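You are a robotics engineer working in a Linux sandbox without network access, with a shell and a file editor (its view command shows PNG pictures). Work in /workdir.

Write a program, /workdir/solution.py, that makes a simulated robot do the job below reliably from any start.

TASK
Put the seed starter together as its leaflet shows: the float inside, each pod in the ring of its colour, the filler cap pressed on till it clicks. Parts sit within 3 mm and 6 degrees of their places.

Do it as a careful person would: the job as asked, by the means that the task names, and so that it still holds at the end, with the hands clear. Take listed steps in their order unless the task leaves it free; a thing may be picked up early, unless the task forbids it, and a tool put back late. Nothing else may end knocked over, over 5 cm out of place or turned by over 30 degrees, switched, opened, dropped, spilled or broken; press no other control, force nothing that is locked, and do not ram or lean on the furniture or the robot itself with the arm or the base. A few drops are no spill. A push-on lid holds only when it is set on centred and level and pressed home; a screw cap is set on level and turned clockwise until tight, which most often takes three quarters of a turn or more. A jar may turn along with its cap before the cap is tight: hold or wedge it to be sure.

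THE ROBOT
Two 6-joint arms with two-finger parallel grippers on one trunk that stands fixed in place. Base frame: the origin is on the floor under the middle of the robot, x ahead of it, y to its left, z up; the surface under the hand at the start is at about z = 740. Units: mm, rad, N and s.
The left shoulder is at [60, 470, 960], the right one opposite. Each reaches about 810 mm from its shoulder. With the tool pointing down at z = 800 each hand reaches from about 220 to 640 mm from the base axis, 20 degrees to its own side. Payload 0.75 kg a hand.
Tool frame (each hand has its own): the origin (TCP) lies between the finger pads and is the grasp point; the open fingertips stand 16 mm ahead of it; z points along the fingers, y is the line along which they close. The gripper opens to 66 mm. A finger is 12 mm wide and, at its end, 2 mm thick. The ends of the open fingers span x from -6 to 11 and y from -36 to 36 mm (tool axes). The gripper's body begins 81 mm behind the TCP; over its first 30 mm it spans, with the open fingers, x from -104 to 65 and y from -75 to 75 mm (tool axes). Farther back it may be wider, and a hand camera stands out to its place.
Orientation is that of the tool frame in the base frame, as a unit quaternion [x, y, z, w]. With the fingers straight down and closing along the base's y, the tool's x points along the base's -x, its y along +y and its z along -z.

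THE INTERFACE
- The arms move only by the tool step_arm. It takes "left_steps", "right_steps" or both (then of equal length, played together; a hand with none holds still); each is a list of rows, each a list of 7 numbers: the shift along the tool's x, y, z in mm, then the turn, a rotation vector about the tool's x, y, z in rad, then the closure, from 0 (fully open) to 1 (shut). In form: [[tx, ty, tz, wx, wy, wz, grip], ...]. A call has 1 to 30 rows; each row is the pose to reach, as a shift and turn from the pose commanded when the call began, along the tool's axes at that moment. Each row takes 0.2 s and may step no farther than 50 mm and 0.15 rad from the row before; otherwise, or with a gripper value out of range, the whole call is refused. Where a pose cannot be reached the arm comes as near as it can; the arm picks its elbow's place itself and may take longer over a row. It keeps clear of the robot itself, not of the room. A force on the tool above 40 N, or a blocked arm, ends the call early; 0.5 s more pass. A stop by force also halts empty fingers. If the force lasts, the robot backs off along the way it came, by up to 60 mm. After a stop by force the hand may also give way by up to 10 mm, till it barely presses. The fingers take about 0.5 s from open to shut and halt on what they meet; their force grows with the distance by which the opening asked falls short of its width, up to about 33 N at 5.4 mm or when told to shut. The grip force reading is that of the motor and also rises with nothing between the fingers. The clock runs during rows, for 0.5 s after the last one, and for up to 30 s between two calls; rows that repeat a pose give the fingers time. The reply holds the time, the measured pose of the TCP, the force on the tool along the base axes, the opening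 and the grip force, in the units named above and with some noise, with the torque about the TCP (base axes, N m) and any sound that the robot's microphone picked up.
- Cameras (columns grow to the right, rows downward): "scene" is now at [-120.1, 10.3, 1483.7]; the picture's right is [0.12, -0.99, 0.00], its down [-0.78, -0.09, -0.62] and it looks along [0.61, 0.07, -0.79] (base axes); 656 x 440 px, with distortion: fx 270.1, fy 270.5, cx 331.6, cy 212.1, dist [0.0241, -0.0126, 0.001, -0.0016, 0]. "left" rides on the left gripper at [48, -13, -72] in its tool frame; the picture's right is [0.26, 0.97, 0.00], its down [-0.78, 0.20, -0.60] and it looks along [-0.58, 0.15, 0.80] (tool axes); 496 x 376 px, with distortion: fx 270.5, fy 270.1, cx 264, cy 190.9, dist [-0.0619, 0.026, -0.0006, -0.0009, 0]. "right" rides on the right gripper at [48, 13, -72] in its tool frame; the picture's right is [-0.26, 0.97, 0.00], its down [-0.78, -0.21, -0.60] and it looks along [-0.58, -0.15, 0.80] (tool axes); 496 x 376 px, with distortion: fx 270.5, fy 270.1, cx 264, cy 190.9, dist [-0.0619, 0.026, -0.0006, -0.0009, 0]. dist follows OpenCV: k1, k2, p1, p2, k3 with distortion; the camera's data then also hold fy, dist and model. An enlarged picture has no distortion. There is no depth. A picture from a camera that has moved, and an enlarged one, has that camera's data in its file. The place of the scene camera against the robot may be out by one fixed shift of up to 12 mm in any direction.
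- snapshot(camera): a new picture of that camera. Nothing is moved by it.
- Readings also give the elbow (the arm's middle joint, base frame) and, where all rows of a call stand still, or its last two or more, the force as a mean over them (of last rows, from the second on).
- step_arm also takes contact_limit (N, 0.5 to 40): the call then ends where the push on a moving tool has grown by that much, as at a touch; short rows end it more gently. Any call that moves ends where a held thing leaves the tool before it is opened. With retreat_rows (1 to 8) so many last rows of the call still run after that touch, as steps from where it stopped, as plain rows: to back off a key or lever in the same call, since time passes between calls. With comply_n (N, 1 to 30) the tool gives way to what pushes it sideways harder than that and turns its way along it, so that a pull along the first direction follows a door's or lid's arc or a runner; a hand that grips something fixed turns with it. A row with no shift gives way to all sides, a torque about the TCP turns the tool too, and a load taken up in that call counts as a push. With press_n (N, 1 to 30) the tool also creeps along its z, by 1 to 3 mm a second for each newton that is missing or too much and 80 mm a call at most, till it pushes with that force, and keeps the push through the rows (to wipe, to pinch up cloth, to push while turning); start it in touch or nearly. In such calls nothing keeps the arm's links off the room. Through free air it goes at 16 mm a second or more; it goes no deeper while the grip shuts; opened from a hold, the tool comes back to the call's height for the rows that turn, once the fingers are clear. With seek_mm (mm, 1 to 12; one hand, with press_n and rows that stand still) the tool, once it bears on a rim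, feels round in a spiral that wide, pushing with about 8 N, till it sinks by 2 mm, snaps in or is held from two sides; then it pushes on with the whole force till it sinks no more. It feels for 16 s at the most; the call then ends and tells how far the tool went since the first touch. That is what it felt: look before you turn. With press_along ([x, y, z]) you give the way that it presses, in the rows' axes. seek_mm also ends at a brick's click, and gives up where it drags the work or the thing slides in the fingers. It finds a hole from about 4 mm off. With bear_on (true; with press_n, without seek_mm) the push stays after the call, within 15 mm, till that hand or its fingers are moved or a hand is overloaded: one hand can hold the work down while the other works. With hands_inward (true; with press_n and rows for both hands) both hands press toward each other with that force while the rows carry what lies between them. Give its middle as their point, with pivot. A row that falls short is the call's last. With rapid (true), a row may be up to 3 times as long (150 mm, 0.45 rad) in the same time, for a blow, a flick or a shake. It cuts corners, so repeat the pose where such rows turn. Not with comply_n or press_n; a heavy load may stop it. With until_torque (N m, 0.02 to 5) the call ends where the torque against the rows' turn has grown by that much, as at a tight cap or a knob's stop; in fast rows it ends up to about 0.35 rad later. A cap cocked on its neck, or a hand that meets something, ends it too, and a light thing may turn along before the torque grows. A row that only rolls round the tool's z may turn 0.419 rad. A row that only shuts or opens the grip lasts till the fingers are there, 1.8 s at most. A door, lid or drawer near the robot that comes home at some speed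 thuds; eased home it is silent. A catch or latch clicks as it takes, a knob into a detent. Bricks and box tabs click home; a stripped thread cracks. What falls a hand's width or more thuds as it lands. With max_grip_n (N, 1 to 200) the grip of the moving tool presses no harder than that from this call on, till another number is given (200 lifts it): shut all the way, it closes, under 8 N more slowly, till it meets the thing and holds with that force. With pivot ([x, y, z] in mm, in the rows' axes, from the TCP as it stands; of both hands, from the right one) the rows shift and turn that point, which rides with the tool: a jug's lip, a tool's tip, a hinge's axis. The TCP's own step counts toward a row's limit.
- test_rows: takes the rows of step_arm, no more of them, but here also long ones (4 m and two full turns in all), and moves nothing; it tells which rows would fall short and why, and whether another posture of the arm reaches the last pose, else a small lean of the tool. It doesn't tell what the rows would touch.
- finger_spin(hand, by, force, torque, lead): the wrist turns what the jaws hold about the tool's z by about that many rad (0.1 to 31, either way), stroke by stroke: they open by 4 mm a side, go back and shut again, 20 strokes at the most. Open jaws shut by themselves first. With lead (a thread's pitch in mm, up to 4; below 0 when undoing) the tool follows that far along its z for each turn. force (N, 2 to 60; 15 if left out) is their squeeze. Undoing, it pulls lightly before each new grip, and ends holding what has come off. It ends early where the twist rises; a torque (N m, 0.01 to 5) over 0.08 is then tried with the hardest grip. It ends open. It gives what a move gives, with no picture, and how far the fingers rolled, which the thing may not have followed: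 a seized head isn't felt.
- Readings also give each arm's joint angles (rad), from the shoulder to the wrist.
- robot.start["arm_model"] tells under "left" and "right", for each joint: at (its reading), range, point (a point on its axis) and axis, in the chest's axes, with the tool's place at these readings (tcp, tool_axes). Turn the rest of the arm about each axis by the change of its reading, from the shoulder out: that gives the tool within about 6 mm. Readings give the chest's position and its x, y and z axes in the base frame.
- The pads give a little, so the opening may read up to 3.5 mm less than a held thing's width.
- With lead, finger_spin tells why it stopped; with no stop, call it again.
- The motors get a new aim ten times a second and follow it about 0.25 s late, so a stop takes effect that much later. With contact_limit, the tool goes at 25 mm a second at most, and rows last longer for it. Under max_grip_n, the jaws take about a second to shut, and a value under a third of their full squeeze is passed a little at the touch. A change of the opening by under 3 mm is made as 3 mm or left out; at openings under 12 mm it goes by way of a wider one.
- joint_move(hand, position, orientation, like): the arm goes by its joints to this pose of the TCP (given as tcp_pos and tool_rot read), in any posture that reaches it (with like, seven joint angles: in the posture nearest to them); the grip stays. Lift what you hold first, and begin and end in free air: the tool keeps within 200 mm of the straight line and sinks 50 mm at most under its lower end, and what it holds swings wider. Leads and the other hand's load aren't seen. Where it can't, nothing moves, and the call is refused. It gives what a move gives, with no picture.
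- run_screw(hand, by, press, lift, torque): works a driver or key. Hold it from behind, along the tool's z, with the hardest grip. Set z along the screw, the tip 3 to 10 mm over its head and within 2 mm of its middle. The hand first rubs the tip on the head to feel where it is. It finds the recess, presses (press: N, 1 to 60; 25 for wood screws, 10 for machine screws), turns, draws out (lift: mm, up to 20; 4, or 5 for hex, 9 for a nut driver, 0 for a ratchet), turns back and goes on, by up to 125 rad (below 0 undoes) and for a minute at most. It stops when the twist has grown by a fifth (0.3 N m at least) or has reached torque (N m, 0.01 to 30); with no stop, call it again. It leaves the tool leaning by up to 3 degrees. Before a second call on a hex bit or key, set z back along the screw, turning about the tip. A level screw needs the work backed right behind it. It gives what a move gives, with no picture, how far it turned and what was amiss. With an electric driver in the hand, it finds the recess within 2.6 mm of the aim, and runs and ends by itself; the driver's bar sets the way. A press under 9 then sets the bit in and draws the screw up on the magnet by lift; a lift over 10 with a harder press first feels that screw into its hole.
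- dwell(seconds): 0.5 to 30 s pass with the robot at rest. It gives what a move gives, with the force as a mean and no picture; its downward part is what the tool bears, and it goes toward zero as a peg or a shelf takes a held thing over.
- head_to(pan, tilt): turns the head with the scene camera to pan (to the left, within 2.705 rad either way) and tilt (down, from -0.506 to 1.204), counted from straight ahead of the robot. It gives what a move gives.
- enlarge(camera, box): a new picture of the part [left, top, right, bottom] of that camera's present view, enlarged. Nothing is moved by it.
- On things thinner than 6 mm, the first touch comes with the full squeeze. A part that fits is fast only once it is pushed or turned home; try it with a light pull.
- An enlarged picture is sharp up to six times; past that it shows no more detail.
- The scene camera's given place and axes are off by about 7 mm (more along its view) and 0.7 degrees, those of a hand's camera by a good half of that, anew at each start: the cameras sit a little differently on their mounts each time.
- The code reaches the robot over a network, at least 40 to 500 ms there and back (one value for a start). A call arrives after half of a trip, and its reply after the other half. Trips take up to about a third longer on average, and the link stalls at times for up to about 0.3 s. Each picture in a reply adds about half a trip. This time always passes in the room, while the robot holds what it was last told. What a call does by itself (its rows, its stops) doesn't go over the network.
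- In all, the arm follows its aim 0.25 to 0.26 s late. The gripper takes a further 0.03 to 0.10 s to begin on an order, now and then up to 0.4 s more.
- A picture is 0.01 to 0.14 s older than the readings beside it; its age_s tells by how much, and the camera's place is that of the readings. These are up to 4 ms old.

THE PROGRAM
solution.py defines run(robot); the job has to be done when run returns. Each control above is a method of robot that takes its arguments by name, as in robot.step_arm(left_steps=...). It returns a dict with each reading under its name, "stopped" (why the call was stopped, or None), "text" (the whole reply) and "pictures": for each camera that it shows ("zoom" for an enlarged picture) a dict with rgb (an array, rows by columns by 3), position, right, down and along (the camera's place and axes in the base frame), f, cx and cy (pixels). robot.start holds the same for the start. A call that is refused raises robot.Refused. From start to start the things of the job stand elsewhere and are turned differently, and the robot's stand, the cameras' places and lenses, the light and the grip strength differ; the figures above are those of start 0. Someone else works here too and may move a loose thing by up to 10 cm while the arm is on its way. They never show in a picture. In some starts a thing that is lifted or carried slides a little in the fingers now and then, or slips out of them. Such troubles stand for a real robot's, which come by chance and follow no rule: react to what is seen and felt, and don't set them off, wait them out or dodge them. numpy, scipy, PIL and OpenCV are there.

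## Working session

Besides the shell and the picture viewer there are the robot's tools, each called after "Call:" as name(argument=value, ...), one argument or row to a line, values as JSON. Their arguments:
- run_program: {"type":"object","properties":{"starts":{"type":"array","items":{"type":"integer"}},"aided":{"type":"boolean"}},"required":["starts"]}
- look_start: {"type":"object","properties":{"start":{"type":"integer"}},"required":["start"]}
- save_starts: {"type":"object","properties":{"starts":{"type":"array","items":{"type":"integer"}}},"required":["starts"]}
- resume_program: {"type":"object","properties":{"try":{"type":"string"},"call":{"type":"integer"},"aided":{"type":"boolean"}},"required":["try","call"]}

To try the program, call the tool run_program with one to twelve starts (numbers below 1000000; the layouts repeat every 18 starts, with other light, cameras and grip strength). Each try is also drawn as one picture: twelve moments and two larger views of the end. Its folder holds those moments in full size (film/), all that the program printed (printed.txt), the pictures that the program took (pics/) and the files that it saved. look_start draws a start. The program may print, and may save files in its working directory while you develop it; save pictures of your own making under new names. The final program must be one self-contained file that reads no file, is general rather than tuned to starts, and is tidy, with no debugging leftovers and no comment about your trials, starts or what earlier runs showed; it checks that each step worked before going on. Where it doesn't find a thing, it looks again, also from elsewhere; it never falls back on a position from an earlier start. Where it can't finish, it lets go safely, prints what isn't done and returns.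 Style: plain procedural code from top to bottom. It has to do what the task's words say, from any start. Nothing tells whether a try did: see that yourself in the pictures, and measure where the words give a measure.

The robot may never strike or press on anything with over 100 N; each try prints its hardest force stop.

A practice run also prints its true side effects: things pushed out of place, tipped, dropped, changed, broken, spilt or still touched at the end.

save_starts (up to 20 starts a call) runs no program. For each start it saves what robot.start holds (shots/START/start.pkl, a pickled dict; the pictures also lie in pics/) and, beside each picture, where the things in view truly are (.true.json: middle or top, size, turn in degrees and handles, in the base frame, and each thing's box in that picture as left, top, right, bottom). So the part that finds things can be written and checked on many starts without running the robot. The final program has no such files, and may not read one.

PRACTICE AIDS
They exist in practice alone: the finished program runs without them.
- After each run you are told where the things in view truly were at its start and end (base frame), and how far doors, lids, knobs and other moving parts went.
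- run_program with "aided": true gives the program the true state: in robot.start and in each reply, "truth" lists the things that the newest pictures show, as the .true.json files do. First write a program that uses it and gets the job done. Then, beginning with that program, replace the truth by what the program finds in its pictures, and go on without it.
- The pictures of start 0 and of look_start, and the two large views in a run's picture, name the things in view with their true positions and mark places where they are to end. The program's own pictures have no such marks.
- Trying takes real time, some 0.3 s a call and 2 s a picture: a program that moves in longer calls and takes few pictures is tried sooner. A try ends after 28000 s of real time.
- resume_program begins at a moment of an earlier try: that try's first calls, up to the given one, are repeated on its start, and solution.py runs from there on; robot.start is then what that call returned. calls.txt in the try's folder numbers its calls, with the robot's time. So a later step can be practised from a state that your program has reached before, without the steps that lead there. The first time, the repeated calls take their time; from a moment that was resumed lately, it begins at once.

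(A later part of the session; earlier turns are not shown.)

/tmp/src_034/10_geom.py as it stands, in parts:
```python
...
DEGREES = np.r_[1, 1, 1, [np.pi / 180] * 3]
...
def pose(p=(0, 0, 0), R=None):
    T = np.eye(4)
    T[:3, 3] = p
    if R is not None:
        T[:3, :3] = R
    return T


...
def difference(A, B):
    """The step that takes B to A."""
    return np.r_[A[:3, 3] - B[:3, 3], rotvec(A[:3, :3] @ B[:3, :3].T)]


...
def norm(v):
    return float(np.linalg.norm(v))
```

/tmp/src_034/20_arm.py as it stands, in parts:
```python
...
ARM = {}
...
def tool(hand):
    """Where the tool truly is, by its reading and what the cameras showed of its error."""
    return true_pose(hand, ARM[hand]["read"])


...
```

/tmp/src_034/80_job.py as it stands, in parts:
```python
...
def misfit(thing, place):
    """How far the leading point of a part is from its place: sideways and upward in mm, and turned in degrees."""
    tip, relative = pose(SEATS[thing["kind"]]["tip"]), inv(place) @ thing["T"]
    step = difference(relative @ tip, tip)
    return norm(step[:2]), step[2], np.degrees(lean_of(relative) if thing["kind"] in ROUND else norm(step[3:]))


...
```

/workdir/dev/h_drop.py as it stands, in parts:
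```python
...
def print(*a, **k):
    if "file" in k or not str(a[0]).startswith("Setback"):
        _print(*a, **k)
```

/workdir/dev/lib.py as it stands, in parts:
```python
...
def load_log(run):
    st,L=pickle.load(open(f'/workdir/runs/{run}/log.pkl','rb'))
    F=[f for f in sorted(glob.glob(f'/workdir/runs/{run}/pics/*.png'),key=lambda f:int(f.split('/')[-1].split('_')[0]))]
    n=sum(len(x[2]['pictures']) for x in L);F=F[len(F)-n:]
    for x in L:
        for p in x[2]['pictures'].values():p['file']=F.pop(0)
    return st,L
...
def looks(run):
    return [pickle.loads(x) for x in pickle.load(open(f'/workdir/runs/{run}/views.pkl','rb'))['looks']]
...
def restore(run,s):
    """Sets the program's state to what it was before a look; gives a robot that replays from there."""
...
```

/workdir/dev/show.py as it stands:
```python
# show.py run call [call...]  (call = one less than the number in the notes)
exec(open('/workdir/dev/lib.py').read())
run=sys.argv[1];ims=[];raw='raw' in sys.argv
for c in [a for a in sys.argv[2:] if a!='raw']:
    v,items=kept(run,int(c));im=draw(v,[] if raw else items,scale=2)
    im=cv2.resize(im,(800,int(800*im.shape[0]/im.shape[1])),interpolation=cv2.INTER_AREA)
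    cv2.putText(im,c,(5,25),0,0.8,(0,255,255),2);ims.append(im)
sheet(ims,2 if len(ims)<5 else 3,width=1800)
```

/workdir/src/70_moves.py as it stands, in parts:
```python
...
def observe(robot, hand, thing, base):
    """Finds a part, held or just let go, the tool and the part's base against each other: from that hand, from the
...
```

```bash
cd /workdir; grep -E "^\[(58[0-9]|59[0-9]|62[1-9]|63[0-7]) " runs/034_start77/notes.txt | grep -vE "settle|locate" | cut -c1-220; echo; grep -E "^\[(6[6-9][0-9]|7[3-9][0-9]) " runs/034_start79/notes.txt | grep -vE "settle|locate|state|dome check" | cut -c1-190
```

```text
[580 688s] dome check 0.83 118 0.89 1.00
[580 688s] dome check 0.82 120 0.40 1.00
[580 688s] dome check 0.80 119 0.87 1.00
[580 688s] dome check 0.89 121 0.95 1.00
[580 688s] dome check 0.89 122 0.61 1.00
[580 688s] state 580
[580 688s] ===== dome
[580 688s] plan dome [516.5 -197.0 740.0] [276.2 -11.5 835.7] 9.20 right 0 5.00
[580 688s] travel right [514.5 -198.4 823.0] height 823.02 spare 0 (186 37)
[582 696s] look_at dome [0.3 0.1 -0.1 0.1 -0.0 -0.0] [0.2 0.1 0.3 -0.1 -0.2 -0.0] ((1.00 130) (1.00 67))
[584 698s] look_at dome [-0.0 -0.0 0.0 -0.0 -0.1 -0.0] [-0.1 -0.0 0.1 -0.1 0.0 -0.0] ((0.97 158) (1.00 56))
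[586 700s] look_at dome [-0.2 -0.1 0.1 -0.0 -0.2 -0.0] [-0.3 -0.1 0.1 -0.1 -0.0 -0.0] ((0.93 194) (1.00 48))
[587 702s] shut dome 42.20 8.00
[589 704s] travel right [277.7 -6.9 901.3] height 914.00 spare 0 (17 25)
[592 708s]   slides (120)
[592 708s] observe [0.0 -0.2 -0.4 0.1 -0.1 0.1] [-0.0 -0.0 -0.0 -0.2 0.2 -0.0] [0.4 -0.5 -0.2 0.0 0.0 -0.0] ((0.85 130) (0.00 0) (0.86 111) (0.85 471) (0.76 241) (0.85 420) (1.00 54) (0.98 58))
[598 713s]   slides (69 69 68 70 67 76 70 70 68 67 70 32 74 69 55 37)
[598 713s] observe [-0.0 0.0 -0.2 0.1 -0.1 0.0] [0.0 0.0 0.1 0.8 -0.8 -0.2] [-0.0 0.0 -0.1 -0.0 -0.1 -0.0] ((0.84 108) (0.00 0) (0.74 80) (0.81 455) (0.74 270) (0.84 400) (0.92 22) (1.00 12))
[598 713s] lined [-1.1 -1.7 -3.0 -15.5 7.2 0.5]
[598 713s] SETBACK the dome has swung in the fingers
[599 715s] travel right [464.1 -473.0 1044.4] height 900.19 spare 0 (21 177)
[621 738s] dome check 0.84 118 0.82 1.00
[621 738s] dome check 0.82 120 0.29 1.00
[621 738s] dome check 0.80 119 0.90 1.00
[621 738s] dome check 0.89 121 0.98 1.00
[621 738s] dome check 0.89 122 0.60 1.00
[621 738s] state 621
[621 738s] ===== dome
[621 738s] plan dome [499.8 -199.6 740.0] [276.7 -11.8 835.2] 9.34 right 0 5.00
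[621 738s] travel right [497.4 -201.0 823.0] height 823.00 spare 0 (187 37)
[623 746s] look_at dome [0.3 0.1 -0.1 0.1 0.1 0.0] [0.2 -0.0 0.3 -0.2 -0.2 -0.0] ((1.00 130) (1.00 60))
[625 747s] look_at dome [-0.0 0.0 -0.0 -0.0 -0.2 -0.0] [-0.2 -0.0 0.1 -0.1 0.0 -0.0] ((0.95 156) (1.00 50))
[627 749s] look_at dome [-0.2 0.1 0.0 0.2 -0.2 -0.1] [-0.3 0.0 -0.0 -0.0 0.0 -0.0] ((0.97 196) (1.00 43))
[628 752s] shut dome 41.90 5.40
[630 753s] travel right [277.9 -8.6 901.3] height 916.45 spare 0 (33 25)
[633 757s]   slides (116)
[633 757s] observe [-0.1 -0.1 -0.3 0.1 -0.2 0.0] [-0.0 -0.0 -0.0 -0.1 0.1 -0.0] [-0.1 -0.0 -0.1 0.0 -0.1 -0.0] ((0.83 128) (0.00 0) (0.81 106) (0.84 470) (0.80 271) (0.84 435) (1.00 45) (1.00 57))
[637 760s]   slides (106)
[637 760s] observe [-0.1 -0.0 -0.2 0.1 -0.1 0.1] [0.1 0.1 0.2 2.0 -1.1 -0.1] [-0.1 0.0 0.0 -0.0 -0.1 -0.0] ((0.75 101) (0.00 0) (0.73 81) (0.82 459) (0.76 272) (0.84 405) (0.88 21) (1.00 14))
[637 760s] lined [-0.5 -0.9 -2.4 -11.4 5.0 0.2]
[637 760s] SETBACK the dome has swung in the fingers

[660 948s] look_at lamp [0.0 -0.0 -0.1 -0.0 -0.0 -0.0] [-0.1 0.0 0.0 0.0 0.0 0.0] ((0.91 411) (0.00 0))
[663 953s] shut lamp 27.40 32.70
[665 955s] travel right [393.1 -157.9 1068.3] height 1049.56 spare 0 (257 177)
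[666 959s] travel left [368.9 25.8 1035.4] height 1056.99 spare 0 (20 25)
[670 966s]   slides (328)
[670 966s] observe [3.8 0.1 5.1 -0.4 1.7 -1.5] [-0.4 0.5 0.4 -0.4 0.2 -0.4] [1.6 0.6 0.1 -0.2 0.4 0.4] ((0.83 337) (0.50 78) (0.31 36) (0.00 0) (0.82 1428) (0.81 352) (0.00 0) (0.56 14) (0.9
[674 973s] assembly [0.0 -0.0 -0.0 -0.0 0.0 -0.1] 0.79 0.79 1.00 False
[676 973s]   slides (323)
[676 973s] observe [-2.5 -6.6 1.7 -0.9 0.5 0.4] [-0.4 0.0 0.4 -0.1 0.2 -0.1] [-0.4 -0.8 -0.3 0.1 -0.1 0.3] ((0.83 338) (0.37 70) (0.38 51) (0.00 0) (0.80 1421) (0.76 300) (0.00 0) (0.16 2) (
[676 973s] lined [1.9 5.9 -1.3 1.4 -0.5 -0.9]
[680 981s] assembly [0.0 -0.0 -0.0 -0.0 0.0 -0.0] 0.79 0.79 1.01 False
[682 981s]   slides (324)
[682 981s] observe [-1.4 0.1 2.1 0.2 -0.6 0.2] [0.0 -0.3 0.0 0.4 -0.0 0.3] [1.3 0.9 0.8 -0.1 0.4 -0.1] ((0.86 350) (0.43 73) (0.39 53) (0.00 0) (0.80 1426) (0.71 270) (0.00 0) (0.04 0) (0.74
[682 981s] lined [2.0 -0.5 -4.8 -0.8 2.0 -0.9]
[685 987s] assembly [-0.0 -0.0 -0.0 -0.0 -0.0 -0.0] 0.79 0.79 1.00 False
[687 987s]   slides (50 220 217 169 199 122 170)
[687 987s] observe [-1.1 1.0 0.4 0.5 -0.4 -0.5] [0.1 -0.1 -0.1 0.1 -0.1 0.1] [1.2 -1.7 -0.1 0.4 0.3 0.0] ((0.88 344) (0.51 92) (0.17 25) (0.00 0) (0.80 1408) (0.78 304) (0.00 0) (0.25 3) (0.
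[687 987s] lined [1.1 -1.7 -6.0 -0.6 5.7 0.7]
[694 999s] assembly [0.0 0.0 -0.0 -0.0 -0.0 -0.0] 0.79 0.79 1.00 False
[696 999s]   slides (-36 185 192 191 188 192 187 112)
[696 999s] observe [0.5 -0.2 -0.9 -0.1 0.0 -0.6] [-0.0 0.1 0.0 -0.1 0.0 -0.1] [-0.1 -0.7 -0.3 0.1 -0.0 0.1] ((0.87 314) (0.27 79) (0.27 46) (0.00 0) (0.80 1411) (0.78 296) (0.00 0) (0.10 1) 
[696 999s] lined [-3.0 1.2 -4.8 -0.2 7.4 0.4]
[696 999s] SETBACK the lamp has swung in the fingers
[697 1006s] travel left [465.7 472.7 1053.6] height 1038.27 spare 0 (35 207)
[698 1010s] travel right [462.0 -472.3 1045.6] height 1045.59 spare 0 (176 257)
[730 1052s] travel right [396.8 -158.4 1066.4] height 1047.91 spare 0 (256 177)
[731 1057s] travel left [374.1 24.7 1033.2] height 1059.41 spare 0 (24 25)
[735 1063s]   slides (311)
[735 1063s] observe [3.2 -5.8 5.6 -0.4 3.2 -1.0] [-0.7 0.6 0.6 -0.5 0.4 -0.5] [-0.7 1.5 1.0 -0.6 -0.2 0.2] ((0.84 336) (0.39 59) (0.31 36) (0.00 0) (0.82 1430) (0.75 338) (0.00 0) (0.71 18) 
[741 1073s] assembly [-0.0 0.0 -0.0 -0.0 0.0 -0.0] 0.80 0.80 1.01 False
[743 1073s]   slides (327)
[743 1073s] observe [-2.6 -2.0 1.8 -0.5 1.4 0.2] [-0.4 0.0 0.4 -0.1 0.3 -0.1] [0.9 0.8 0.8 -0.3 0.2 0.2] ((0.87 349) (0.41 75) (0.35 47) (0.00 0) (0.81 1443) (0.68 278) (0.00 0) (0.27 4) (0.
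[743 1073s] lined [3.2 2.3 1.0 -0.5 -0.8 -0.6]
[746 1079s] assembly [-0.1 -0.0 -0.0 -0.0 0.0 0.0] 0.80 0.80 1.01 False
[748 1079s]   slides (318)
[748 1079s] observe [-0.6 -0.1 0.0 0.3 0.2 -0.2] [-0.1 -0.1 0.1 0.1 0.1 0.1] [0.8 -0.9 1.0 0.0 0.2 0.3] ((0.85 339) (0.37 68) (0.44 63) (0.00 0) (0.81 1421) (0.64 264) (0.00 0) (0.42 8) (0.9
[748 1079s] lined [0.8 0.5 -1.3 -1.4 0.5 -0.7]
[756 1088s]   slides (335)
[756 1088s] observe [-0.0 0.0 0.2 -0.0 0.1 0.1] [-0.0 -0.0 0.0 0.0 0.0 0.0] [0.0 -0.2 0.1 0.0 0.0 0.1] ((0.88 351) (0.34 64) (0.46 65) (0.00 0) (0.83 1456) (0.65 265) (0.00 0) (0.32 6) (0.93
[756 1088s] lined [0.4 0.8 -1.3 -0.2 1.0 -1.0]
[757 1092s] enter (1.73 25.44 0.75) [3.7 -8.9 3.1]
[758 1092s] assembly [0.1 0.0 -0.0 0.0 0.0 0.0] 0.79 0.79 1.00 False
[760 1092s]   slides (338)
[760 1092s] observe [-0.2 -0.1 -0.1 0.2 0.0 -0.2] [-0.0 -0.1 0.0 0.1 0.0 0.1] [0.6 0.1 0.3 0.1 0.2 -0.2] ((0.90 357) (0.40 77) (0.37 52) (0.00 0) (0.80 1432) (0.66 264) (0.00 0) (0.43 6) (0.
[760 1092s] entered (2.23 25.42 0.81)
[766 1098s]   slides (327)
[766 1098s] observe [-0.1 -0.4 -0.2 0.0 -0.0 0.1] [0.1 -0.1 -0.1 0.1 -0.0 0.1] [-0.7 -0.3 -0.3 0.1 -0.2 -0.1] ((0.87 346) (0.33 64) (0.48 72) (0.00 0) (0.81 1428) (0.64 277) (0.00 0) (0.48 1
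[766 1098s] lined [-1.0 -0.2 -1.8 0.3 0.8 -0.5]
[767 1102s] enter (0.75 25.31 0.75) [-1.1 -0.2 3.8]
[768 1102s] assembly [0.1 0.0 -0.0 0.0 0.0 0.0] 0.79 0.80 1.01 False
[770 1102s]   slides (333)
[770 1102s] observe [-0.3 -0.1 -0.0 0.0 0.1 0.1] [-0.0 -0.0 0.1 0.0 0.0 0.0] [1.0 0.0 0.4 -0.0 0.3 0.1] ((0.89 356) (0.37 73) (0.41 59) (0.00 0) (0.80 1427) (0.65 265) (0.00 0) (0.14 2) (0.9
[770 1102s] entered (1.15 25.34 0.84)
[779 1112s]   slides (332)
[779 1112s] observe [0.2 0.2 0.0 0.1 0.1 -0.0] [0.0 -0.0 -0.0 0.1 -0.0 0.0] [-1.2 -0.3 -0.5 -0.0 -0.3 0.2] ((0.89 354) (0.36 72) (0.47 69) (0.00 0) (0.81 1419) (0.62 269) (0.00 0) (0.35 8) (
[779 1112s] lined [-1.1 1.5 -0.9 -0.2 -0.1 0.1]
[786 1118s]   slides (320)
[786 1118s] observe [0.2 0.2 0.1 0.2 0.0 -0.1] [0.1 -0.1 -0.1 0.2 -0.0 0.1] [-0.1 0.0 -0.1 -0.0 -0.0 0.1] ((0.87 346) (0.33 75) (0.46 66) (0.00 0) (0.83 1447) (0.62 267) (0.00 0) (0.52 10) (
[786 1118s] lined [-0.1 -0.2 1.8 -0.8 -0.5 0.2]
[787 1122s] enter (0.61 18.03 0.53) [5.7 -10.4 -0.1]
[790 1122s]   slides (317)
[790 1122s] observe [-0.4 0.0 -0.2 0.5 -0.1 -0.1] [0.2 -0.4 -0.2 0.5 -0.1 0.3] [-0.2 -0.3 -0.2 0.1 -0.0 0.0] ((0.85 339) (0.32 69) (0.52 76) (0.00 0) (0.83 1458) (0.62 246) (0.00 0) (0.27 2)
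[790 1122s] entered (0.78 18.20 0.95)
[791 1126s] down (4.13 11.15 1.67) [1.8 -2.9 13.1]
[792 1126s] assembly [0.2 0.0 -0.0 0.0 0.0 -0.0] 0.74 0.74 1.01 False
[794 1126s]   slides (320)
[794 1126s] observe [-0.5 -1.2 -0.6 0.2 -0.4 0.0] [0.2 -0.2 -0.3 0.3 -0.1 0.2] [-2.7 -2.3 -2.1 0.5 -0.7 0.4] ((0.88 336) (0.25 64) (0.63 87) (0.00 0) (0.75 1292) (0.61 244) (0.00 0) (0.00 0)
[794 1126s] seen 1.73 14.02 1.96
[795 1134s] down (3.45 8.98 2.75) [7.1 -8.4 7.1]
[796 1134s] assembly [-0.3 0.1 -0.0 0.0 0.0 0.0] 0.73 0.74 1.01 False
[798 1134s]   slides (290)
[798 1134s] observe [1.2 -1.6 -0.4 -0.1 -0.2 0.6] [0.2 -0.2 -0.2 0.2 -0.1 0.1] [-0.7 -0.0 -0.4 0.0 -0.2 -0.0] ((0.85 310) (0.25 65) (0.69 94) (0.00 0) (0.74 1264) (0.61 242) (0.00 0) (0.00 0
[798 1134s] seen 1.41 12.45 1.03
[798 1134s] SETBACK the lamp has swung in the fingers
[799 1140s] travel left [468.0 469.3 1048.9] height 1054.77 spare 0 (19 209)
```

```bash
cd /workdir; grep -E "^\[(59[2-8]) " runs/034_start77/notes.txt | grep -E "settle" | cut -c1-120;  python3 dev/show.py 034_start77 591 597 589 595 632 636
```

```text
[594 711s]   settle [0.4 1.0 1.7 0.3 -0.1 0.2]
[595 712s]   settle [0.5 1.2 -0.5 0.1 0.1 0.2]
[596 713s]   settle [-0.0 -0.2 -0.7 -0.4 0.2 0.2]Traceback (most recent call last):
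  File "/workdir/dev/show.py", line 5, in <module>
    v,items=kept(run,int(c));im=draw(v,[] if raw else items,scale=2)
            ~~~~^^^^^^^^^^^^
  File "<string>", line 89, in kept
IndexError: list index out of range
```

```bash
cd /workdir; grep -E "\b(58[89]|59[0-8])\b" runs/034_start77/calls.txt | head -14 | cut -c1-100; python3 - <<'EOF'
exec(open('/workdir/dev/lib.py').read())
st,L=load_log('034_start77')
for k in range(588,599):print(k,L[k][0],L[k][1].get('camera'))
EOF
```

```text
485 588.5 s step_arm
486 589.6 s step_arm
487 590.4 s step_arm
488 590.5 s enlarge
489 590.8 s snapshot
490 593.0 s step_arm
491 594.0 s step_arm
492 594.1 s enlarge
493 594.4 s snapshot
494 595.9 s step_arm
495 597.1 s step_arm
496 598.8 s step_arm
497 598.9 s enlarge
588 702.5 s snapshot
588 step_arm None
589 step_arm None
590 enlarge scene
591 snapshot right
592 step_arm None
593 step_arm None
594 step_arm None
595 step_arm None
596 enlarge scene
597 snapshot right
598 step_arm None
```

```bash
cd /workdir; python3 dev/show.py 034_start77 591 597 632 636
```

```text
(no output)
```

View /workdir/pics/a.png

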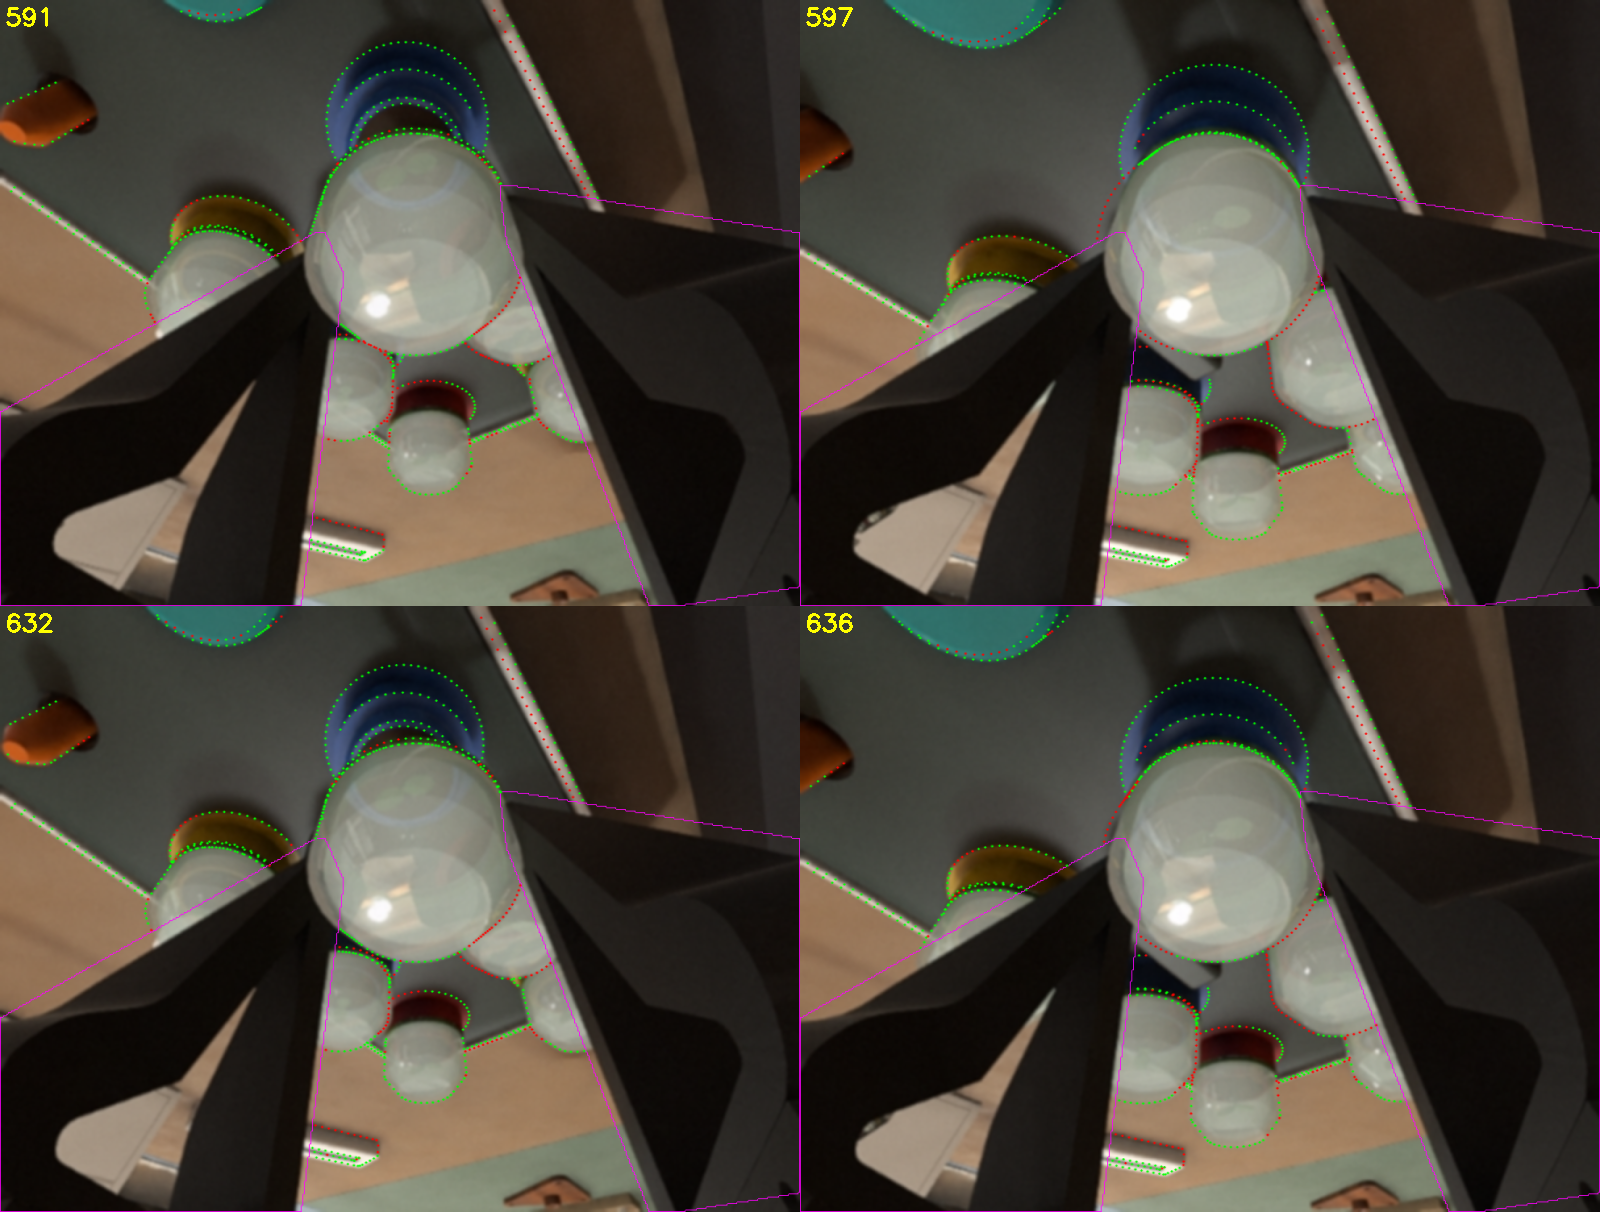

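```bash
cd /workdir; grep -n "def likeness" -A28 src/30_vision.py; grep -n "def match_edges" -A32 src/30_vision.py; grep -n "^def solid" -A16 src/30_vision.py; grep -n "^def edge_terms" -A16 src/30_vision.py;  grep -n "^def adjust" -A50 src/30_vision.py
```

```text
163:def likeness(rgb, colour):
164-    """How much pixels look like a colour; a clear edge is a step of about 1."""
165-    r, g, b = np.moveaxis(rgb, -1, 0) / (rgb.max(axis=-1) + 15)
166-    if colour == "red":
167-        value = (r - g - 1.3 * np.abs(g - b)) / 0.45
168-    elif colour == "yellow":
169-        value = (g - b - 1.1 * np.maximum(r - g, 1.5 * (g - r)) - 0.05) / 0.22
170-    elif colour == "blue":
171-        value = (b - np.maximum(g, r) - 0.02) / 0.18
172-    elif colour == "teal":
173-        value = (np.minimum(g, b) - r - 1.5 * np.maximum(b - g, 0) - 0.03) / 0.3
174-    elif colour == "orange":
175-        value = np.minimum((r - g - 0.2) / 0.22, (g - b - 0.04) / 0.1)
176-    elif colour == "pale":
177-        return np.minimum(g - r, 0.05) / 0.3 + np.log(rgb[..., 1] + 15) / 1.5
178-    else:
179-        value = np.log(rgb.mean(axis=-1) + 15) / 0.7
180-        return -value if colour == "dark" else value
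181-    return np.clip(value, 0, 1)
182-
183-
184-def edges_in_view(view, group, T, others=(), pitch=4.0):
185-    """The unhidden edge points of a group [(shape, pose), ...] that stands at T, in the group's frame, with
186-    their tangents, outward ways and colours."""
187-    eye, to_camera = apply(inv(T), view["T"][:3, 3]), inv(view["T"]) @ T
188-    height, width = view["image"].shape[:2]
189-    found = [(np.zeros((0, 3)),) * 3 + (np.zeros(0, "U8"),)]
190-    for shape, place in group:
191-        for part in shape:
259:def match_edges(view, pixels, normals, colours, spread):
260-    """For each edge point the offset along its normal to the likeliest seen edge, and that edge's strength."""
261-    steps = np.arange(-np.ceil(2.5 * spread) - 3, np.ceil(2.5 * spread) + 3.1, 0.5)
262-    along = normals[:, ::-1] * (1, -1)
263-    line = pixels[:, None] + steps[:, None] * normals[:, None]
264-    rgb = sum(sample(view["image"], line + k * along[:, None]) for k in (-1.3, 0, 1.3)) / 3
265-    linear = (rgb / 255) ** GAMMA
266-    slope = np.linalg.norm(linear[:, 2:] - linear[:, :-2], axis=-1)
267-    left, middle, right = slope[:, 1:-3], slope[:, 2:-2], slope[:, 3:-1]
268-    strength = contrast(rgb[:, :-6], rgb[:, 6:], colours) * ((middle >= left) & (middle > right))
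269-    offsets = steps[3:-3] + 0.25 * (right - left) / np.maximum(2 * middle - left - right, 1e-6)
270-    best = np.arange(len(pixels)), np.argmax(strength * np.exp(-0.5 * (steps[3:-3] / (1.5 * spread)) ** 2), axis=1)
271-    return np.clip(offsets[best], steps[0], steps[-1]), strength[best]
272-
273-
274-def edge_terms(view, T, edges, spread):
275-    """Offsets of the seen edges, their strength, and how a step of the thing's pose moves them."""
276-    pixels, normals = edge_pixels(view, T, edges)
277-    offsets, strength = match_edges(view, pixels, normals, edges[3], spread)
278-    world = apply(T, edges[0])
279-    slope = np.stack([np.sum((project(view, world + 0.1 * e) - pixels) * normals, axis=1) / 0.1 for e in np.eye(3)], 1)
280-    return offsets, strength, np.c_[slope, np.cross(world - T[:3, 3], slope)]
281-
282-
283-def belief_of(sigma, frame, centre):
284-    """The weight of a step about centre, for a pose that is sure to sigma (3 x mm, 3 x degrees) in a frame."""
285-    effect = np.eye(6)
286-    effect[:3, 3:] = np.cross(np.eye(3), frame[:3, 3] - centre[:3, 3]).T
287-    effect = np.kron(np.eye(2), frame[:3, :3].T) @ effect / (np.array(sigma, float) * DEGREES)[:, None]
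288-    return effect.T @ effect
289-
290-
291-def adjust(sights, centre, beliefs, steps, spreads):
4:def solid(profile, at=(0, 0, 0), core=(0, 0), rim=None, lines=None, hides=True, fine=False):
5-    """A profile [(r, z), ...], material on its left, swept round a rectangle of half sizes core.
6-
7-    rim is the colour by which its outline is known; lines gives {corner: (colour, side)} for edges
8-    within the outline, where side is 1 if that colour lies before the corner and -1 if after it.
9-    A fine solid is looked for only in close pictures."""
10-    profile = np.array(profile, float)
11-    low, size = profile[:, 1].min(), np.array([profile[:, 0].max(), np.ptp(profile[:, 1])])
12-    section = np.zeros((int(size[1] * 4) + 1, int(size[0] * 4) + 1), np.uint8)
13-    cv2.fillPoly(section, [np.round((profile - (0, low)) * 4).astype(np.int32)], 1)
14-    return dict(profile=profile, frame=pose(at), core=np.array(core, float), rim=rim, lines=lines or {},
15-                hides=hides, fine=fine, section=section, low=low,
16-                box=np.array([[*(-size[0] - np.array(core)), low], [*(size[0] + np.array(core)), low + size[1]]]))
17-
18-
19-def wire(start, end, out, colour):
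20-    """A single straight edge, with colour on the side away from out."""
--
50:def solid_edges(part, eye, spacing):
51-    """The edges of a solid as seen from eye: a list of (points, tangents, outward ways, colour, is outline)."""
52-    if "ends" in part:
53-        start, end = part["ends"]
54-        count = int(norm(end - start) / spacing) + 1
55-        return [(start + (np.arange(count)[:, None] + 0.5) / count * (end - start),
56-                 np.tile(unit(end - start), (count, 1)), np.tile(part["out"], (count, 1)), part["colour"], False)]
57-    profile, found = part["profile"], []
58-    step = unit(np.diff(profile, axis=0))
59-    normal = np.c_[step[:, 1], -step[:, 0]]
60-    for i in range(len(profile)):
61-        line = part["lines"].get(i)
62-        if profile[i, 0] + part["core"].max() < 1 or not (line or part["rim"]):
63-            continue
64-        before, after = max(i - 1, 0), min(i, len(step) - 1)
65-        base, way = outline(part["core"], profile[i, 0], spacing)
66-        points = np.c_[base + way * profile[i, 0], np.full(len(way), profile[i, 1])]
274:def edge_terms(view, T, edges, spread):
275-    """Offsets of the seen edges, their strength, and how a step of the thing's pose moves them."""
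276-    pixels, normals = edge_pixels(view, T, edges)
277-    offsets, strength = match_edges(view, pixels, normals, edges[3], spread)
278-    world = apply(T, edges[0])
279-    slope = np.stack([np.sum((project(view, world + 0.1 * e) - pixels) * normals, axis=1) / 0.1 for e in np.eye(3)], 1)
280-    return offsets, strength, np.c_[slope, np.cross(world - T[:3, 3], slope)]
281-
282-
283-def belief_of(sigma, frame, centre):
284-    """The weight of a step about centre, for a pose that is sure to sigma (3 x mm, 3 x degrees) in a frame."""
285-    effect = np.eye(6)
286-    effect[:3, 3:] = np.cross(np.eye(3), frame[:3, 3] - centre[:3, 3]).T
287-    effect = np.kron(np.eye(2), frame[:3, :3].T) @ effect / (np.array(sigma, float) * DEGREES)[:, None]
288-    return effect.T @ effect
289-
290-
291:def adjust(sights, centre, beliefs, steps, spreads):
292-    """Finds the steps about centre, one for each belief, that lay all sights on their edges at once.
293-
294-    A sight is (view, group in centre's frame, things in the way, sign of each step for that group, and how many
295-    pixels off its edges may be).
296-    Gives the steps, their joint weight, and for each sight the share and count of agreeing edge points."""
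297-    belief = sure = block_diag(*beliefs)
298-    steps = np.array(steps, float)
299-    for turn, spread in enumerate(spreads):
300-        poses = [nudged(centre, np.dot(signs, steps)) for *_, signs, _ in sights]
301-        if turn in (0, 2):
302-            edges = [edges_in_view(view, group, T, others) for (view, group, others, *_), T in zip(sights, poses)]
303-        terms = []
304-        for (view, *_, signs, widest), T, seen in zip(sights, poses, edges):
305-            reach = min(spread, widest)
306-            offsets, strength, moves = edge_terms(view, T, seen, reach) if len(seen[0]) > 3 else \
307-                (np.zeros(0), np.zeros(0), np.zeros((0, 6)))
308-            worth = np.where(np.isin(seen[3][:len(offsets)], FAINT), 0.3, 1)
309-            terms.append((offsets, strength, np.kron(signs, moves), np.full(len(offsets), reach), worth))
310-        offsets, strength, moves, reach, _ = [np.concatenate(column) for column in zip(*terms)]
311-        trust = np.concatenate([worth * 120 / max(worth.sum(), 60) for *_, worth in terms])
312-        step = np.zeros(steps.size)
313-        for _ in range(4):
314-            w = trust * np.minimum(strength / 0.4, 1) ** 2 / (1 + ((offsets - moves @ step) / (0.8 * reach)) ** 2) ** 2
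315-            sure = moves.T @ (moves * w[:, None]) + belief
316-            step = np.linalg.solve(sure, moves.T @ (w * offsets) - belief @ steps.ravel())
317-        steps += step.reshape(-1, 6)
318-    scores = []
319-    for offsets, strength, moves, reach, worth in terms:
320-        agree = (np.abs(offsets - moves @ step) < 1.2 * reach) * np.minimum(2 * (strength / 0.4) ** 2, 1)
321-        part = agree * worth / max(worth.sum(), 1)
322-        scores.append(dict(share=part.sum(), count=int(agree.sum()), strength=part @ strength, visible=len(agree)))
323-    return steps, sure, scores
324-
325-
326-def fit(view, group, T, sigma, others=(), search=0.0, spreads=(4, 2.5, 1.5, 1, 1)):
327-    """Lays a group on its edges in a view. sigma (3 x mm, 3 x degrees) is how sure its pose is beforehand,
328-    search how far off (mm) it may be. Gives the pose, and the share and count of agreeing edge points."""
329-    belief, step = belief_of(sigma, pose(T[:3, 3]), T), np.zeros(6)
330-    edges = edges_in_view(view, group, T, others) if search else [()]
331-    if len(edges[0]) > 11:
332-        world = apply(T, edges[0])
333-        shift = best_shift(view, T, edges, search * view["f"][0] / norm(world.mean(axis=0) - view["T"][:3, 3]))
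334-        pixels = project(view, world)
335-        moves = np.stack([(project(view, apply(nudged(T, 1e-3 * e), edges[0])) - pixels).ravel() * 1e3
336-                          for e in np.eye(6)], axis=1) / np.sqrt(len(pixels))
337-        wanted = np.tile(shift, len(pixels)) / np.sqrt(len(pixels))
338-        step = np.linalg.solve(moves.T @ moves + belief, moves.T @ wanted)
339-    steps, sure, scores = adjust([(view, group, others, [1], np.inf)], T, [belief], [step], spreads)
340-    return dict(scores[0], T=nudged(T, steps[0]), sure=sure)
341-
```

```bash
cd /workdir; cat > /tmp/t21.py <<'EOF'
exec(open('/workdir/dev/lib.py').read())
import time,os
variant=sys.argv[1]
def note(*a):pass
_so=shape_of
def shape_of(kind,colour=None,seated=False):
    s=_so(kind,colour,seated)
    if kind=='dome':
        if 'dark' in variant:s[1]['rim']='dark'
        if 'none' in variant:s[1]['rim']=None
    return s
if 'tight' in variant:
    _b=belief_in_hand
    def belief_in_hand(thing,grip,scale):return _b(thing,grip,np.array(scale)*(1,1,1,0.5,0.4,0.5))
out=[]
for run in sys.argv[2:]:
    hold=None;row=None
    for s in looks(run):
        if s['things'][s['args'][0]]['kind']!='dome':continue
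        if s['name']=='look_at':hold=None;continue
        r,hand,args=restore(run,s);arm=ARM[hand];held=arm['held'] is args[0]
        if held and hold is None:
            hold=arm['hold'];row=[];out.append((run,s['call'],row))
        if held:arm['hold']=hold;args[0]['T']=tool(hand)@hold
        T0=args[0]['T']
        try:observe(r,hand,*args)
        except Setback as e:print(run,s['call'],e);continue
        if held:
            d=difference(arm['hold'],hold)/DEGREES;row.append(('h',norm(d[:3]),norm(d[3:]),d[4]));hold=arm['hold']
        else:
            a,h,t=misfit(args[0],args[1]['T']@pose((0,0,59)));row.append(('f',a,t,h))
for run,c,row in out:
    if max(x[2] for x in row)>5:print(run,c,' '.join('%s(%.1f %.1f %.1f)'%x for x in row))
for k in range(3):
    a=np.array([row[k][1:] for _,_,row in out if len(row)>k and row[k][0]=='h']);print(variant,'look',k,len(a),'mean',a.mean(0),'p90',np.percentile(np.abs(a),90,axis=0))
a=np.array([x[1:] for _,_,row in out for x in row if x[0]=='f']);print(variant,'free',len(a),'mean',a.mean(0),'p90',np.percentile(np.abs(a),90,axis=0))
EOF
R="034_start77 034_start75 034_start83 034_start80 034_start86"
export OMP_NUM_THREADS=1 OPENBLAS_NUM_THREADS=1
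(python3 /tmp/t21.py v0 $R > /tmp/o0; python3 /tmp/t21.py none $R > /tmp/o2 ) & (python3 /tmp/t21.py dark $R > /tmp/o1; python3 /tmp/t21.py dark_tight $R > /tmp/o3); wait; cat /tmp/o0 /tmp/o1 /tmp/o2 /tmp/o3
```

```text
034_start77 590 h(0.4 1.5 1.3) h(2.6 16.6 -16.4)
034_start77 631 h(0.6 1.7 1.6) h(2.2 12.8 -12.8)
034_start77 671 h(0.8 2.6 1.1) h(1.8 9.3 -9.2)
034_start77 710 h(0.6 2.6 2.0) h(2.3 13.5 -13.2)
034_start77 755 h(0.5 1.8 0.7) h(2.7 17.9 -17.7)
034_start77 799 h(0.8 2.7 1.5) h(0.5 2.8 -2.8) h(3.5 16.7 -16.3)
034_start75 575 h(0.7 2.1 2.0) h(3.7 14.9 -14.9)
034_start83 399 h(0.5 1.2 0.5) h(0.5 1.5 -0.9) h(10.8 6.5 -6.5)
v0 look 0 38 mean [0.54 1.79 1.31] p90 [0.74 2.63 2.09]
v0 look 1 38 mean [ 0.65  3.12 -2.25] p90 [ 2.23 13.01 12.9 ]
v0 look 2 32 mean [ 1.    1.89 -0.25] p90 [2.   2.27 1.65]
v0 free 30 mean [ 1.31  2.16 -0.55] p90 [2.26 3.   1.26]
034_start83 410 the dome is not seen where it should be
034_start77 799 h(0.7 3.0 2.5) h(0.5 2.8 -2.7) h(3.3 12.8 -12.7)
dark look 0 38 mean [0.54 1.99 1.63] p90 [0.82 3.27 2.94]
dark look 1 38 mean [ 0.33  1.18 -0.03] p90 [0.57 2.3  1.86]
dark look 2 31 mean [0.75 1.62 0.05] p90 [1.69 2.46 1.88]
dark free 30 mean [ 1.44  1.41 -0.43] p90 [2.33 2.16 0.95]
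034_start77 799 h(0.7 1.1 -1.1) h(0.5 2.4 -2.3) h(3.6 14.1 -14.1)
034_start83 399 h(0.8 0.7 -0.4) h(0.4 1.2 -0.7) h(11.3 8.0 -8.0)
034_start86 629 h(0.5 1.0 -0.9) h(0.1 0.5 0.4) h(1.3 6.2 6.2) f(1.7 0.8 -0.3)
none look 0 38 mean [ 0.61  0.76 -0.44] p90 [0.96 1.11 1.01]
none look 1 38 mean [ 0.26  1.01 -0.56] p90 [0.53 2.2  1.77]
none look 2 32 mean [1.1  2.5  0.77] p90 [1.82 4.54 4.15]
none free 30 mean [ 1.31  0.9  -0.54] p90 [1.87 1.37 1.15]
034_start77 808 the dome is not seen where it should be
034_start83 410 the dome is not seen where it should be
dark_tight look 0 38 mean [0.47 1.21 1.08] p90 [0.66 1.73 1.57]
dark_tight look 1 38 mean [0.26 0.64 0.07] p90 [0.45 0.95 0.9 ]
dark_tight look 2 30 mean [0.59 0.92 0.41] p90 [1.18 1.51 1.51]
dark_tight free 30 mean [ 1.44  1.41 -0.43] p90 [2.33 2.16 0.95]
```

```bash
cd /workdir; sed -i "s/^out=\[\]/if 'mid' in variant:\n    _b=belief_in_hand\n    def belief_in_hand(thing,grip,scale):return _b(thing,grip,np.array(scale)*(1,1,1,0.7,0.6,0.7))\nout=[]/" /tmp/t21.py
R="034_start77 034_start75 034_start83 034_start80 034_start86"
export OMP_NUM_THREADS=1 OPENBLAS_NUM_THREADS=1
python3 /tmp/t21.py none_tight $R > /tmp/o0 & python3 /tmp/t21.py none_mid $R > /tmp/o1; wait; cat /tmp/o0 /tmp/o1; python3 dev/show.py 034_start77 804 808 809 raw 2>&1 | tail -1;  grep -E "^\[(80[0-9]|810) " runs/034_start77/notes.txt | grep -vE "settle|locate" | cut -c1-160; grep -E "^\[(40[0-9]|41[0-3]) " runs/034_start83/notes.txt | grep -vE "settle|locate" | cut -c1-160
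```

```text
034_start83 399 h(0.8 0.6 -0.5) h(0.4 1.0 -0.8) h(11.2 7.4 -7.4)
034_start86 629 h(0.5 0.7 -0.7) h(0.1 0.0 -0.0) h(1.2 5.6 5.6) f(1.7 0.8 -0.3)
none_tight look 0 38 mean [ 0.6   0.64 -0.43] p90 [0.95 0.97 0.89]
none_tight look 1 38 mean [ 0.2   0.64 -0.37] p90 [0.37 1.17 1.  ]
none_tight look 2 32 mean [1.09 1.82 1.03] p90 [1.93 2.8  2.76]
none_tight free 30 mean [ 1.31  0.9  -0.54] p90 [1.87 1.37 1.15]
034_start83 399 h(0.8 0.7 -0.5) h(0.4 1.1 -0.7) h(11.3 7.9 -7.9)
034_start86 629 h(0.5 0.9 -0.8) h(0.1 0.3 0.2) h(1.3 6.1 6.1) f(1.7 0.8 -0.3)
none_mid look 0 38 mean [ 0.61  0.71 -0.44] p90 [0.95 1.08 0.95]
none_mid look 1 38 mean [ 0.23  0.8  -0.45] p90 [0.41 1.64 1.3 ]
none_mid look 2 32 mean [1.11 2.09 1.02] p90 [1.92 3.84 3.62]
none_mid free 30 mean [ 1.31  0.9  -0.54] p90 [1.87 1.37 1.15]
[801 960s]   slides (95)
[801 960s] observe [-0.2 -0.1 -0.4 0.1 -0.2 0.1] [-0.1 -0.0 -0.0 -0.0 0.5 -0.0] [0.0 -0.1 0.1 0.1 0.0 0.0] ((0.78 110) (0.00 0) (0.85 117) (0.83 462) (0.83 258)
[805 964s]   slides (81 61 60 65 66 62 65 68 60 64 65 36 62 64 53 25)
[805 964s] observe [0.0 0.0 -0.1 0.1 -0.1 0.0] [-0.0 0.1 0.1 0.7 -0.1 0.0] [0.0 0.1 -0.0 -0.0 -0.0 -0.0] ((0.67 109) (0.00 0) (0.79 92) (0.82 458) (0.76 272) (0
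[805 964s] lined [-0.8 0.1 -2.8 -2.8 0.8 -0.0]
[806 967s] enter (1.23 5.24 0.52) [-3.2 -6.3 6.4]
[807 971s] wiggled (1.80 3.63 0.21) [-2.3 -6.3 4.1]
[808 972s] down (1.05 2.65 0.23) [-4.1 -8.2 8.3]
[809 972s] assembly [0.4 -0.4 -0.0 -0.0 0.0 0.2] 0.80 0.82 1.03 False
[810 972s]   slides (22 33 79 76 76 67 38 86 42 55 77)
[810 972s] observe [0.5 0.1 -0.2 0.1 -0.1 0.2] [0.0 -0.0 0.0 -0.0 -0.4 -0.1] [0.0 0.0 0.0 0.0 0.0 0.0] ((0.98 131) (0.00 0) (0.76 80) (0.84 464) (0.76 329) (0.8
[810 972s] seen 4.05 3.81 16.54
[810 972s] SETBACK the dome has swung in the fingers
[401 570s]   slides (132)
[401 570s] observe [0.5 0.2 -0.4 0.1 0.1 0.0] [0.1 0.1 -0.1 0.0 -0.3 0.0] [0.5 0.1 -0.1 -0.0 0.2 -0.0] ((0.93 152) (0.00 0) (1.00 126) (0.90 489) (1.00 29) (0.9
[408 576s]   slides (134)
[408 576s] observe [-0.1 0.2 0.1 -0.3 0.2 0.1] [-0.0 0.2 -0.1 0.5 0.2 -0.0] [-0.2 0.0 0.0 0.0 -0.1 0.0] ((0.92 149) (0.00 0) (1.00 145) (0.83 453) (0.94 100) (0
[408 576s] lined [-0.1 -0.1 2.9 -0.5 -1.2 0.2]
[409 580s] enter (1.62 -4.69 0.38) [1.5 2.6 2.1]
[410 581s] down (2.71 -3.42 0.79) [-1.7 -5.0 -2.2]
[411 581s] assembly [-2.4 8.6 -0.1 -0.1 0.0 -3.1] 0.20 0.86 6.25 True
[412 581s]   slides (17 58)
[412 581s] observe [0.0 0.3 0.0 0.0 0.2 0.0] [0.0 0.1 0.0 0.3 0.1 0.0] [-0.6 0.4 -0.0 -0.1 -0.4 0.0] ((0.86 118) (0.00 0) (0.90 96) (0.84 462) (0.92 174) (0.95 
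[412 581s] seen 2.98 4.37 5.97
[412 581s] SETBACK the dome has swung in the fingers
[413 585s] travel right [468.4 -468.3 1045.9] height 875.32 spare -0.39 (4 176)
```

```bash
cd /workdir; cat > /tmp/c8.py <<'EOF'
import sys,glob,re,numpy as np
np.set_printoptions(suppress=True,precision=1,linewidth=200)
rows=[]
for run in sys.argv[1:]:
  for d in sorted(glob.glob(f'/workdir/runs/{run}_start*')):
    cur=None
    for l in open(d+'/notes.txt'):
        m=re.match(r'\[(\d+) (\d+)s\] +(.*)',l)
        if not m:continue
        n,t,r=m.groups();w=r.split();num=lambda:[float(x) for x in re.findall(r'-?\d+\.?\d*',r)]
        if w[0]=='=====':cur=dict(d=d[-11:],n=n,kind=w[1],jolt=[],phase='take');rows.append(cur)
        elif cur is None:continue
        elif w[0] in('lined','enter','down','wiggled','seen','left'):
            cur[w[0]]=num();cur['phase']=w[0]
        elif w[0]=='assembly' and w[-1]=='True':cur['jolt'].append((cur['phase'],round(float(np.hypot(*num()[:2])),1),num()[5]))
for kind in ('float','deck','cap','pod','dome','post','lamp'):
    R=[r for r in rows if r['kind']==kind and 'down' in r]
    e=np.array([r['enter'][:2] for r in R]);dn=np.array([r['down'][:2] for r in R])
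    print(kind,len(R),'enter h',np.percentile(e[:,1],[0,10,50,90,100]),'aside',np.percentile(e[:,0],[50,90,100]),'down h',np.percentile(dn[:,1],[0,10,50,90,100]),'aside',np.percentile(dn[:,0],[50,90,100]))
    for r in rows:
        if r['kind']==kind and any(j[1]>2.5 or abs(j[2])>1.2 for j in r['jolt'] if j[0]!='take'):print('   ',r['d'],r['n'],r['jolt'],'enter',r.get('enter',[0,0])[:2],'down',r.get('down',[0,0])[:2])
EOF
python3 /tmp/c8.py 034 028
```

```text
float 24 enter h [ 3.4  5.   6.3  7.3 14.3] aside [0.8 1.6 4. ] down h [-1.1  0.1  0.8  1.4  1.5] aside [0.9 1.6 1.9]
deck 24 enter h [-1.1 -0.5  0.1  2.6  4.5] aside [0.7 1.3 2.6] down h [-1.3 -1.  -0.1  0.3  1.5] aside [0.8 1.7 1.9]
cap 24 enter h [0.4 1.1 2.1 7.6 9.7] aside [0.6 1.9 2.2] down h [-0.2  0.2  1.   1.9  3.3] aside [0.6 1.  2. ]
pod 146 enter h [32.7 34.9 36.4 38.  40. ] aside [1.  2.  2.9] down h [-2.4 -0.6  0.4  2.7  4. ] aside [1.2 2.2 5.1]
    034_start75 287 [('down', 3.2, 0.8)] enter [1.69, 38.49] down [5.12, -0.01]
    034_start75 353 [('down', 3.3, 0.4)] enter [0.55, 37.34] down [5.1, -0.44]
    034_start86 297 [('down', 2.6, 0.2)] enter [1.95, 38.04] down [3.74, -0.43]
    034_start86 331 [('down', 2.7, 0.5)] enter [0.84, 40.02] down [3.88, -0.08]
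    028_start58 237 [('seen', 3.9, -0.6)] enter [0.84, 35.79] down [0.52, 0.11]
    028_start66 318 [('seen', 3.1, 0.2)] enter [2.74, 32.74] down [1.51, -0.83]
    028_start66 410 [('take', 2.2, -0.6), ('seen', 0.4, 1.5)] enter [1.68, 37.07] down [1.33, -0.54]
    028_start69 328 [('down', 2.2, 1.0), ('seen', 2.7, -0.6)] enter [1.13, 37.22] down [1.51, -0.25]
    028_start70 331 [('seen', 4.4, -1.1)] enter [0.82, 37.78] down [1.45, -0.32]
    028_start70 364 [('enter', 6.8, -0.1)] enter [0.71, 36.42] down [0, 0]
    028_start74 194 [('seen', 3.6, 0.1), ('left', 3.9, 0.0)] enter [0.81, 34.94] down [1.66, 0.1]
dome 139 enter h [-4.7 -0.2  0.7  1.5  5.5] aside [0.9 1.6 4. ] down h [-4.6 -0.8 -0.1  0.7  2.6] aside [0.8 1.6 2.7]
    034_start83 387 [('down', 8.9, -3.1)] enter [1.62, -4.69] down [2.71, -3.42]
    028_start58 544 [('down', 3.8, 1.3)] enter [0.48, 2.19] down [0.43, 1.15]
    028_start69 567 [('lined', 2.7, 0.7)] enter [0, 0] down [0, 0]
post 22 enter h [24.6 24.8 26.4 28.6 29.4] aside [0.6 1.  2.2] down h [0.3 0.5 1.6 2.6 5.7] aside [1.6 3.2 5. ]
lamp 23 enter h [15.3 16.5 18.8 21.3 23.3] aside [0.8 1.9 2.4] down h [-5.2 -4.5 -3.6 -1.2  9. ] aside [4.8 5.4 5.7]
```

```bash
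cd /workdir; python3 - <<'EOF'
exec(open('/workdir/dev/lib.py').read())
st,L=load_log('034_start79')
for k in list(range(672,697))+list(range(783,798)):
    if L[k][1].get('camera'):print(k,L[k][1].get('camera'),end='; ')
EOF
python3 dev/show.py 034_start79 679 680 681 791 792 793
```

```text
673 scene; 674 left; 675 right; 679 scene; 680 left; 681 right; 684 scene; 685 left; 686 right; 693 scene; 694 left; 695 right; 783 scene; 784 left; 785 right; 787 scene; 788 left; 789 right; 791 scene; 792 left; 793 right; 795 scene; 796 left; 797 right; 
```

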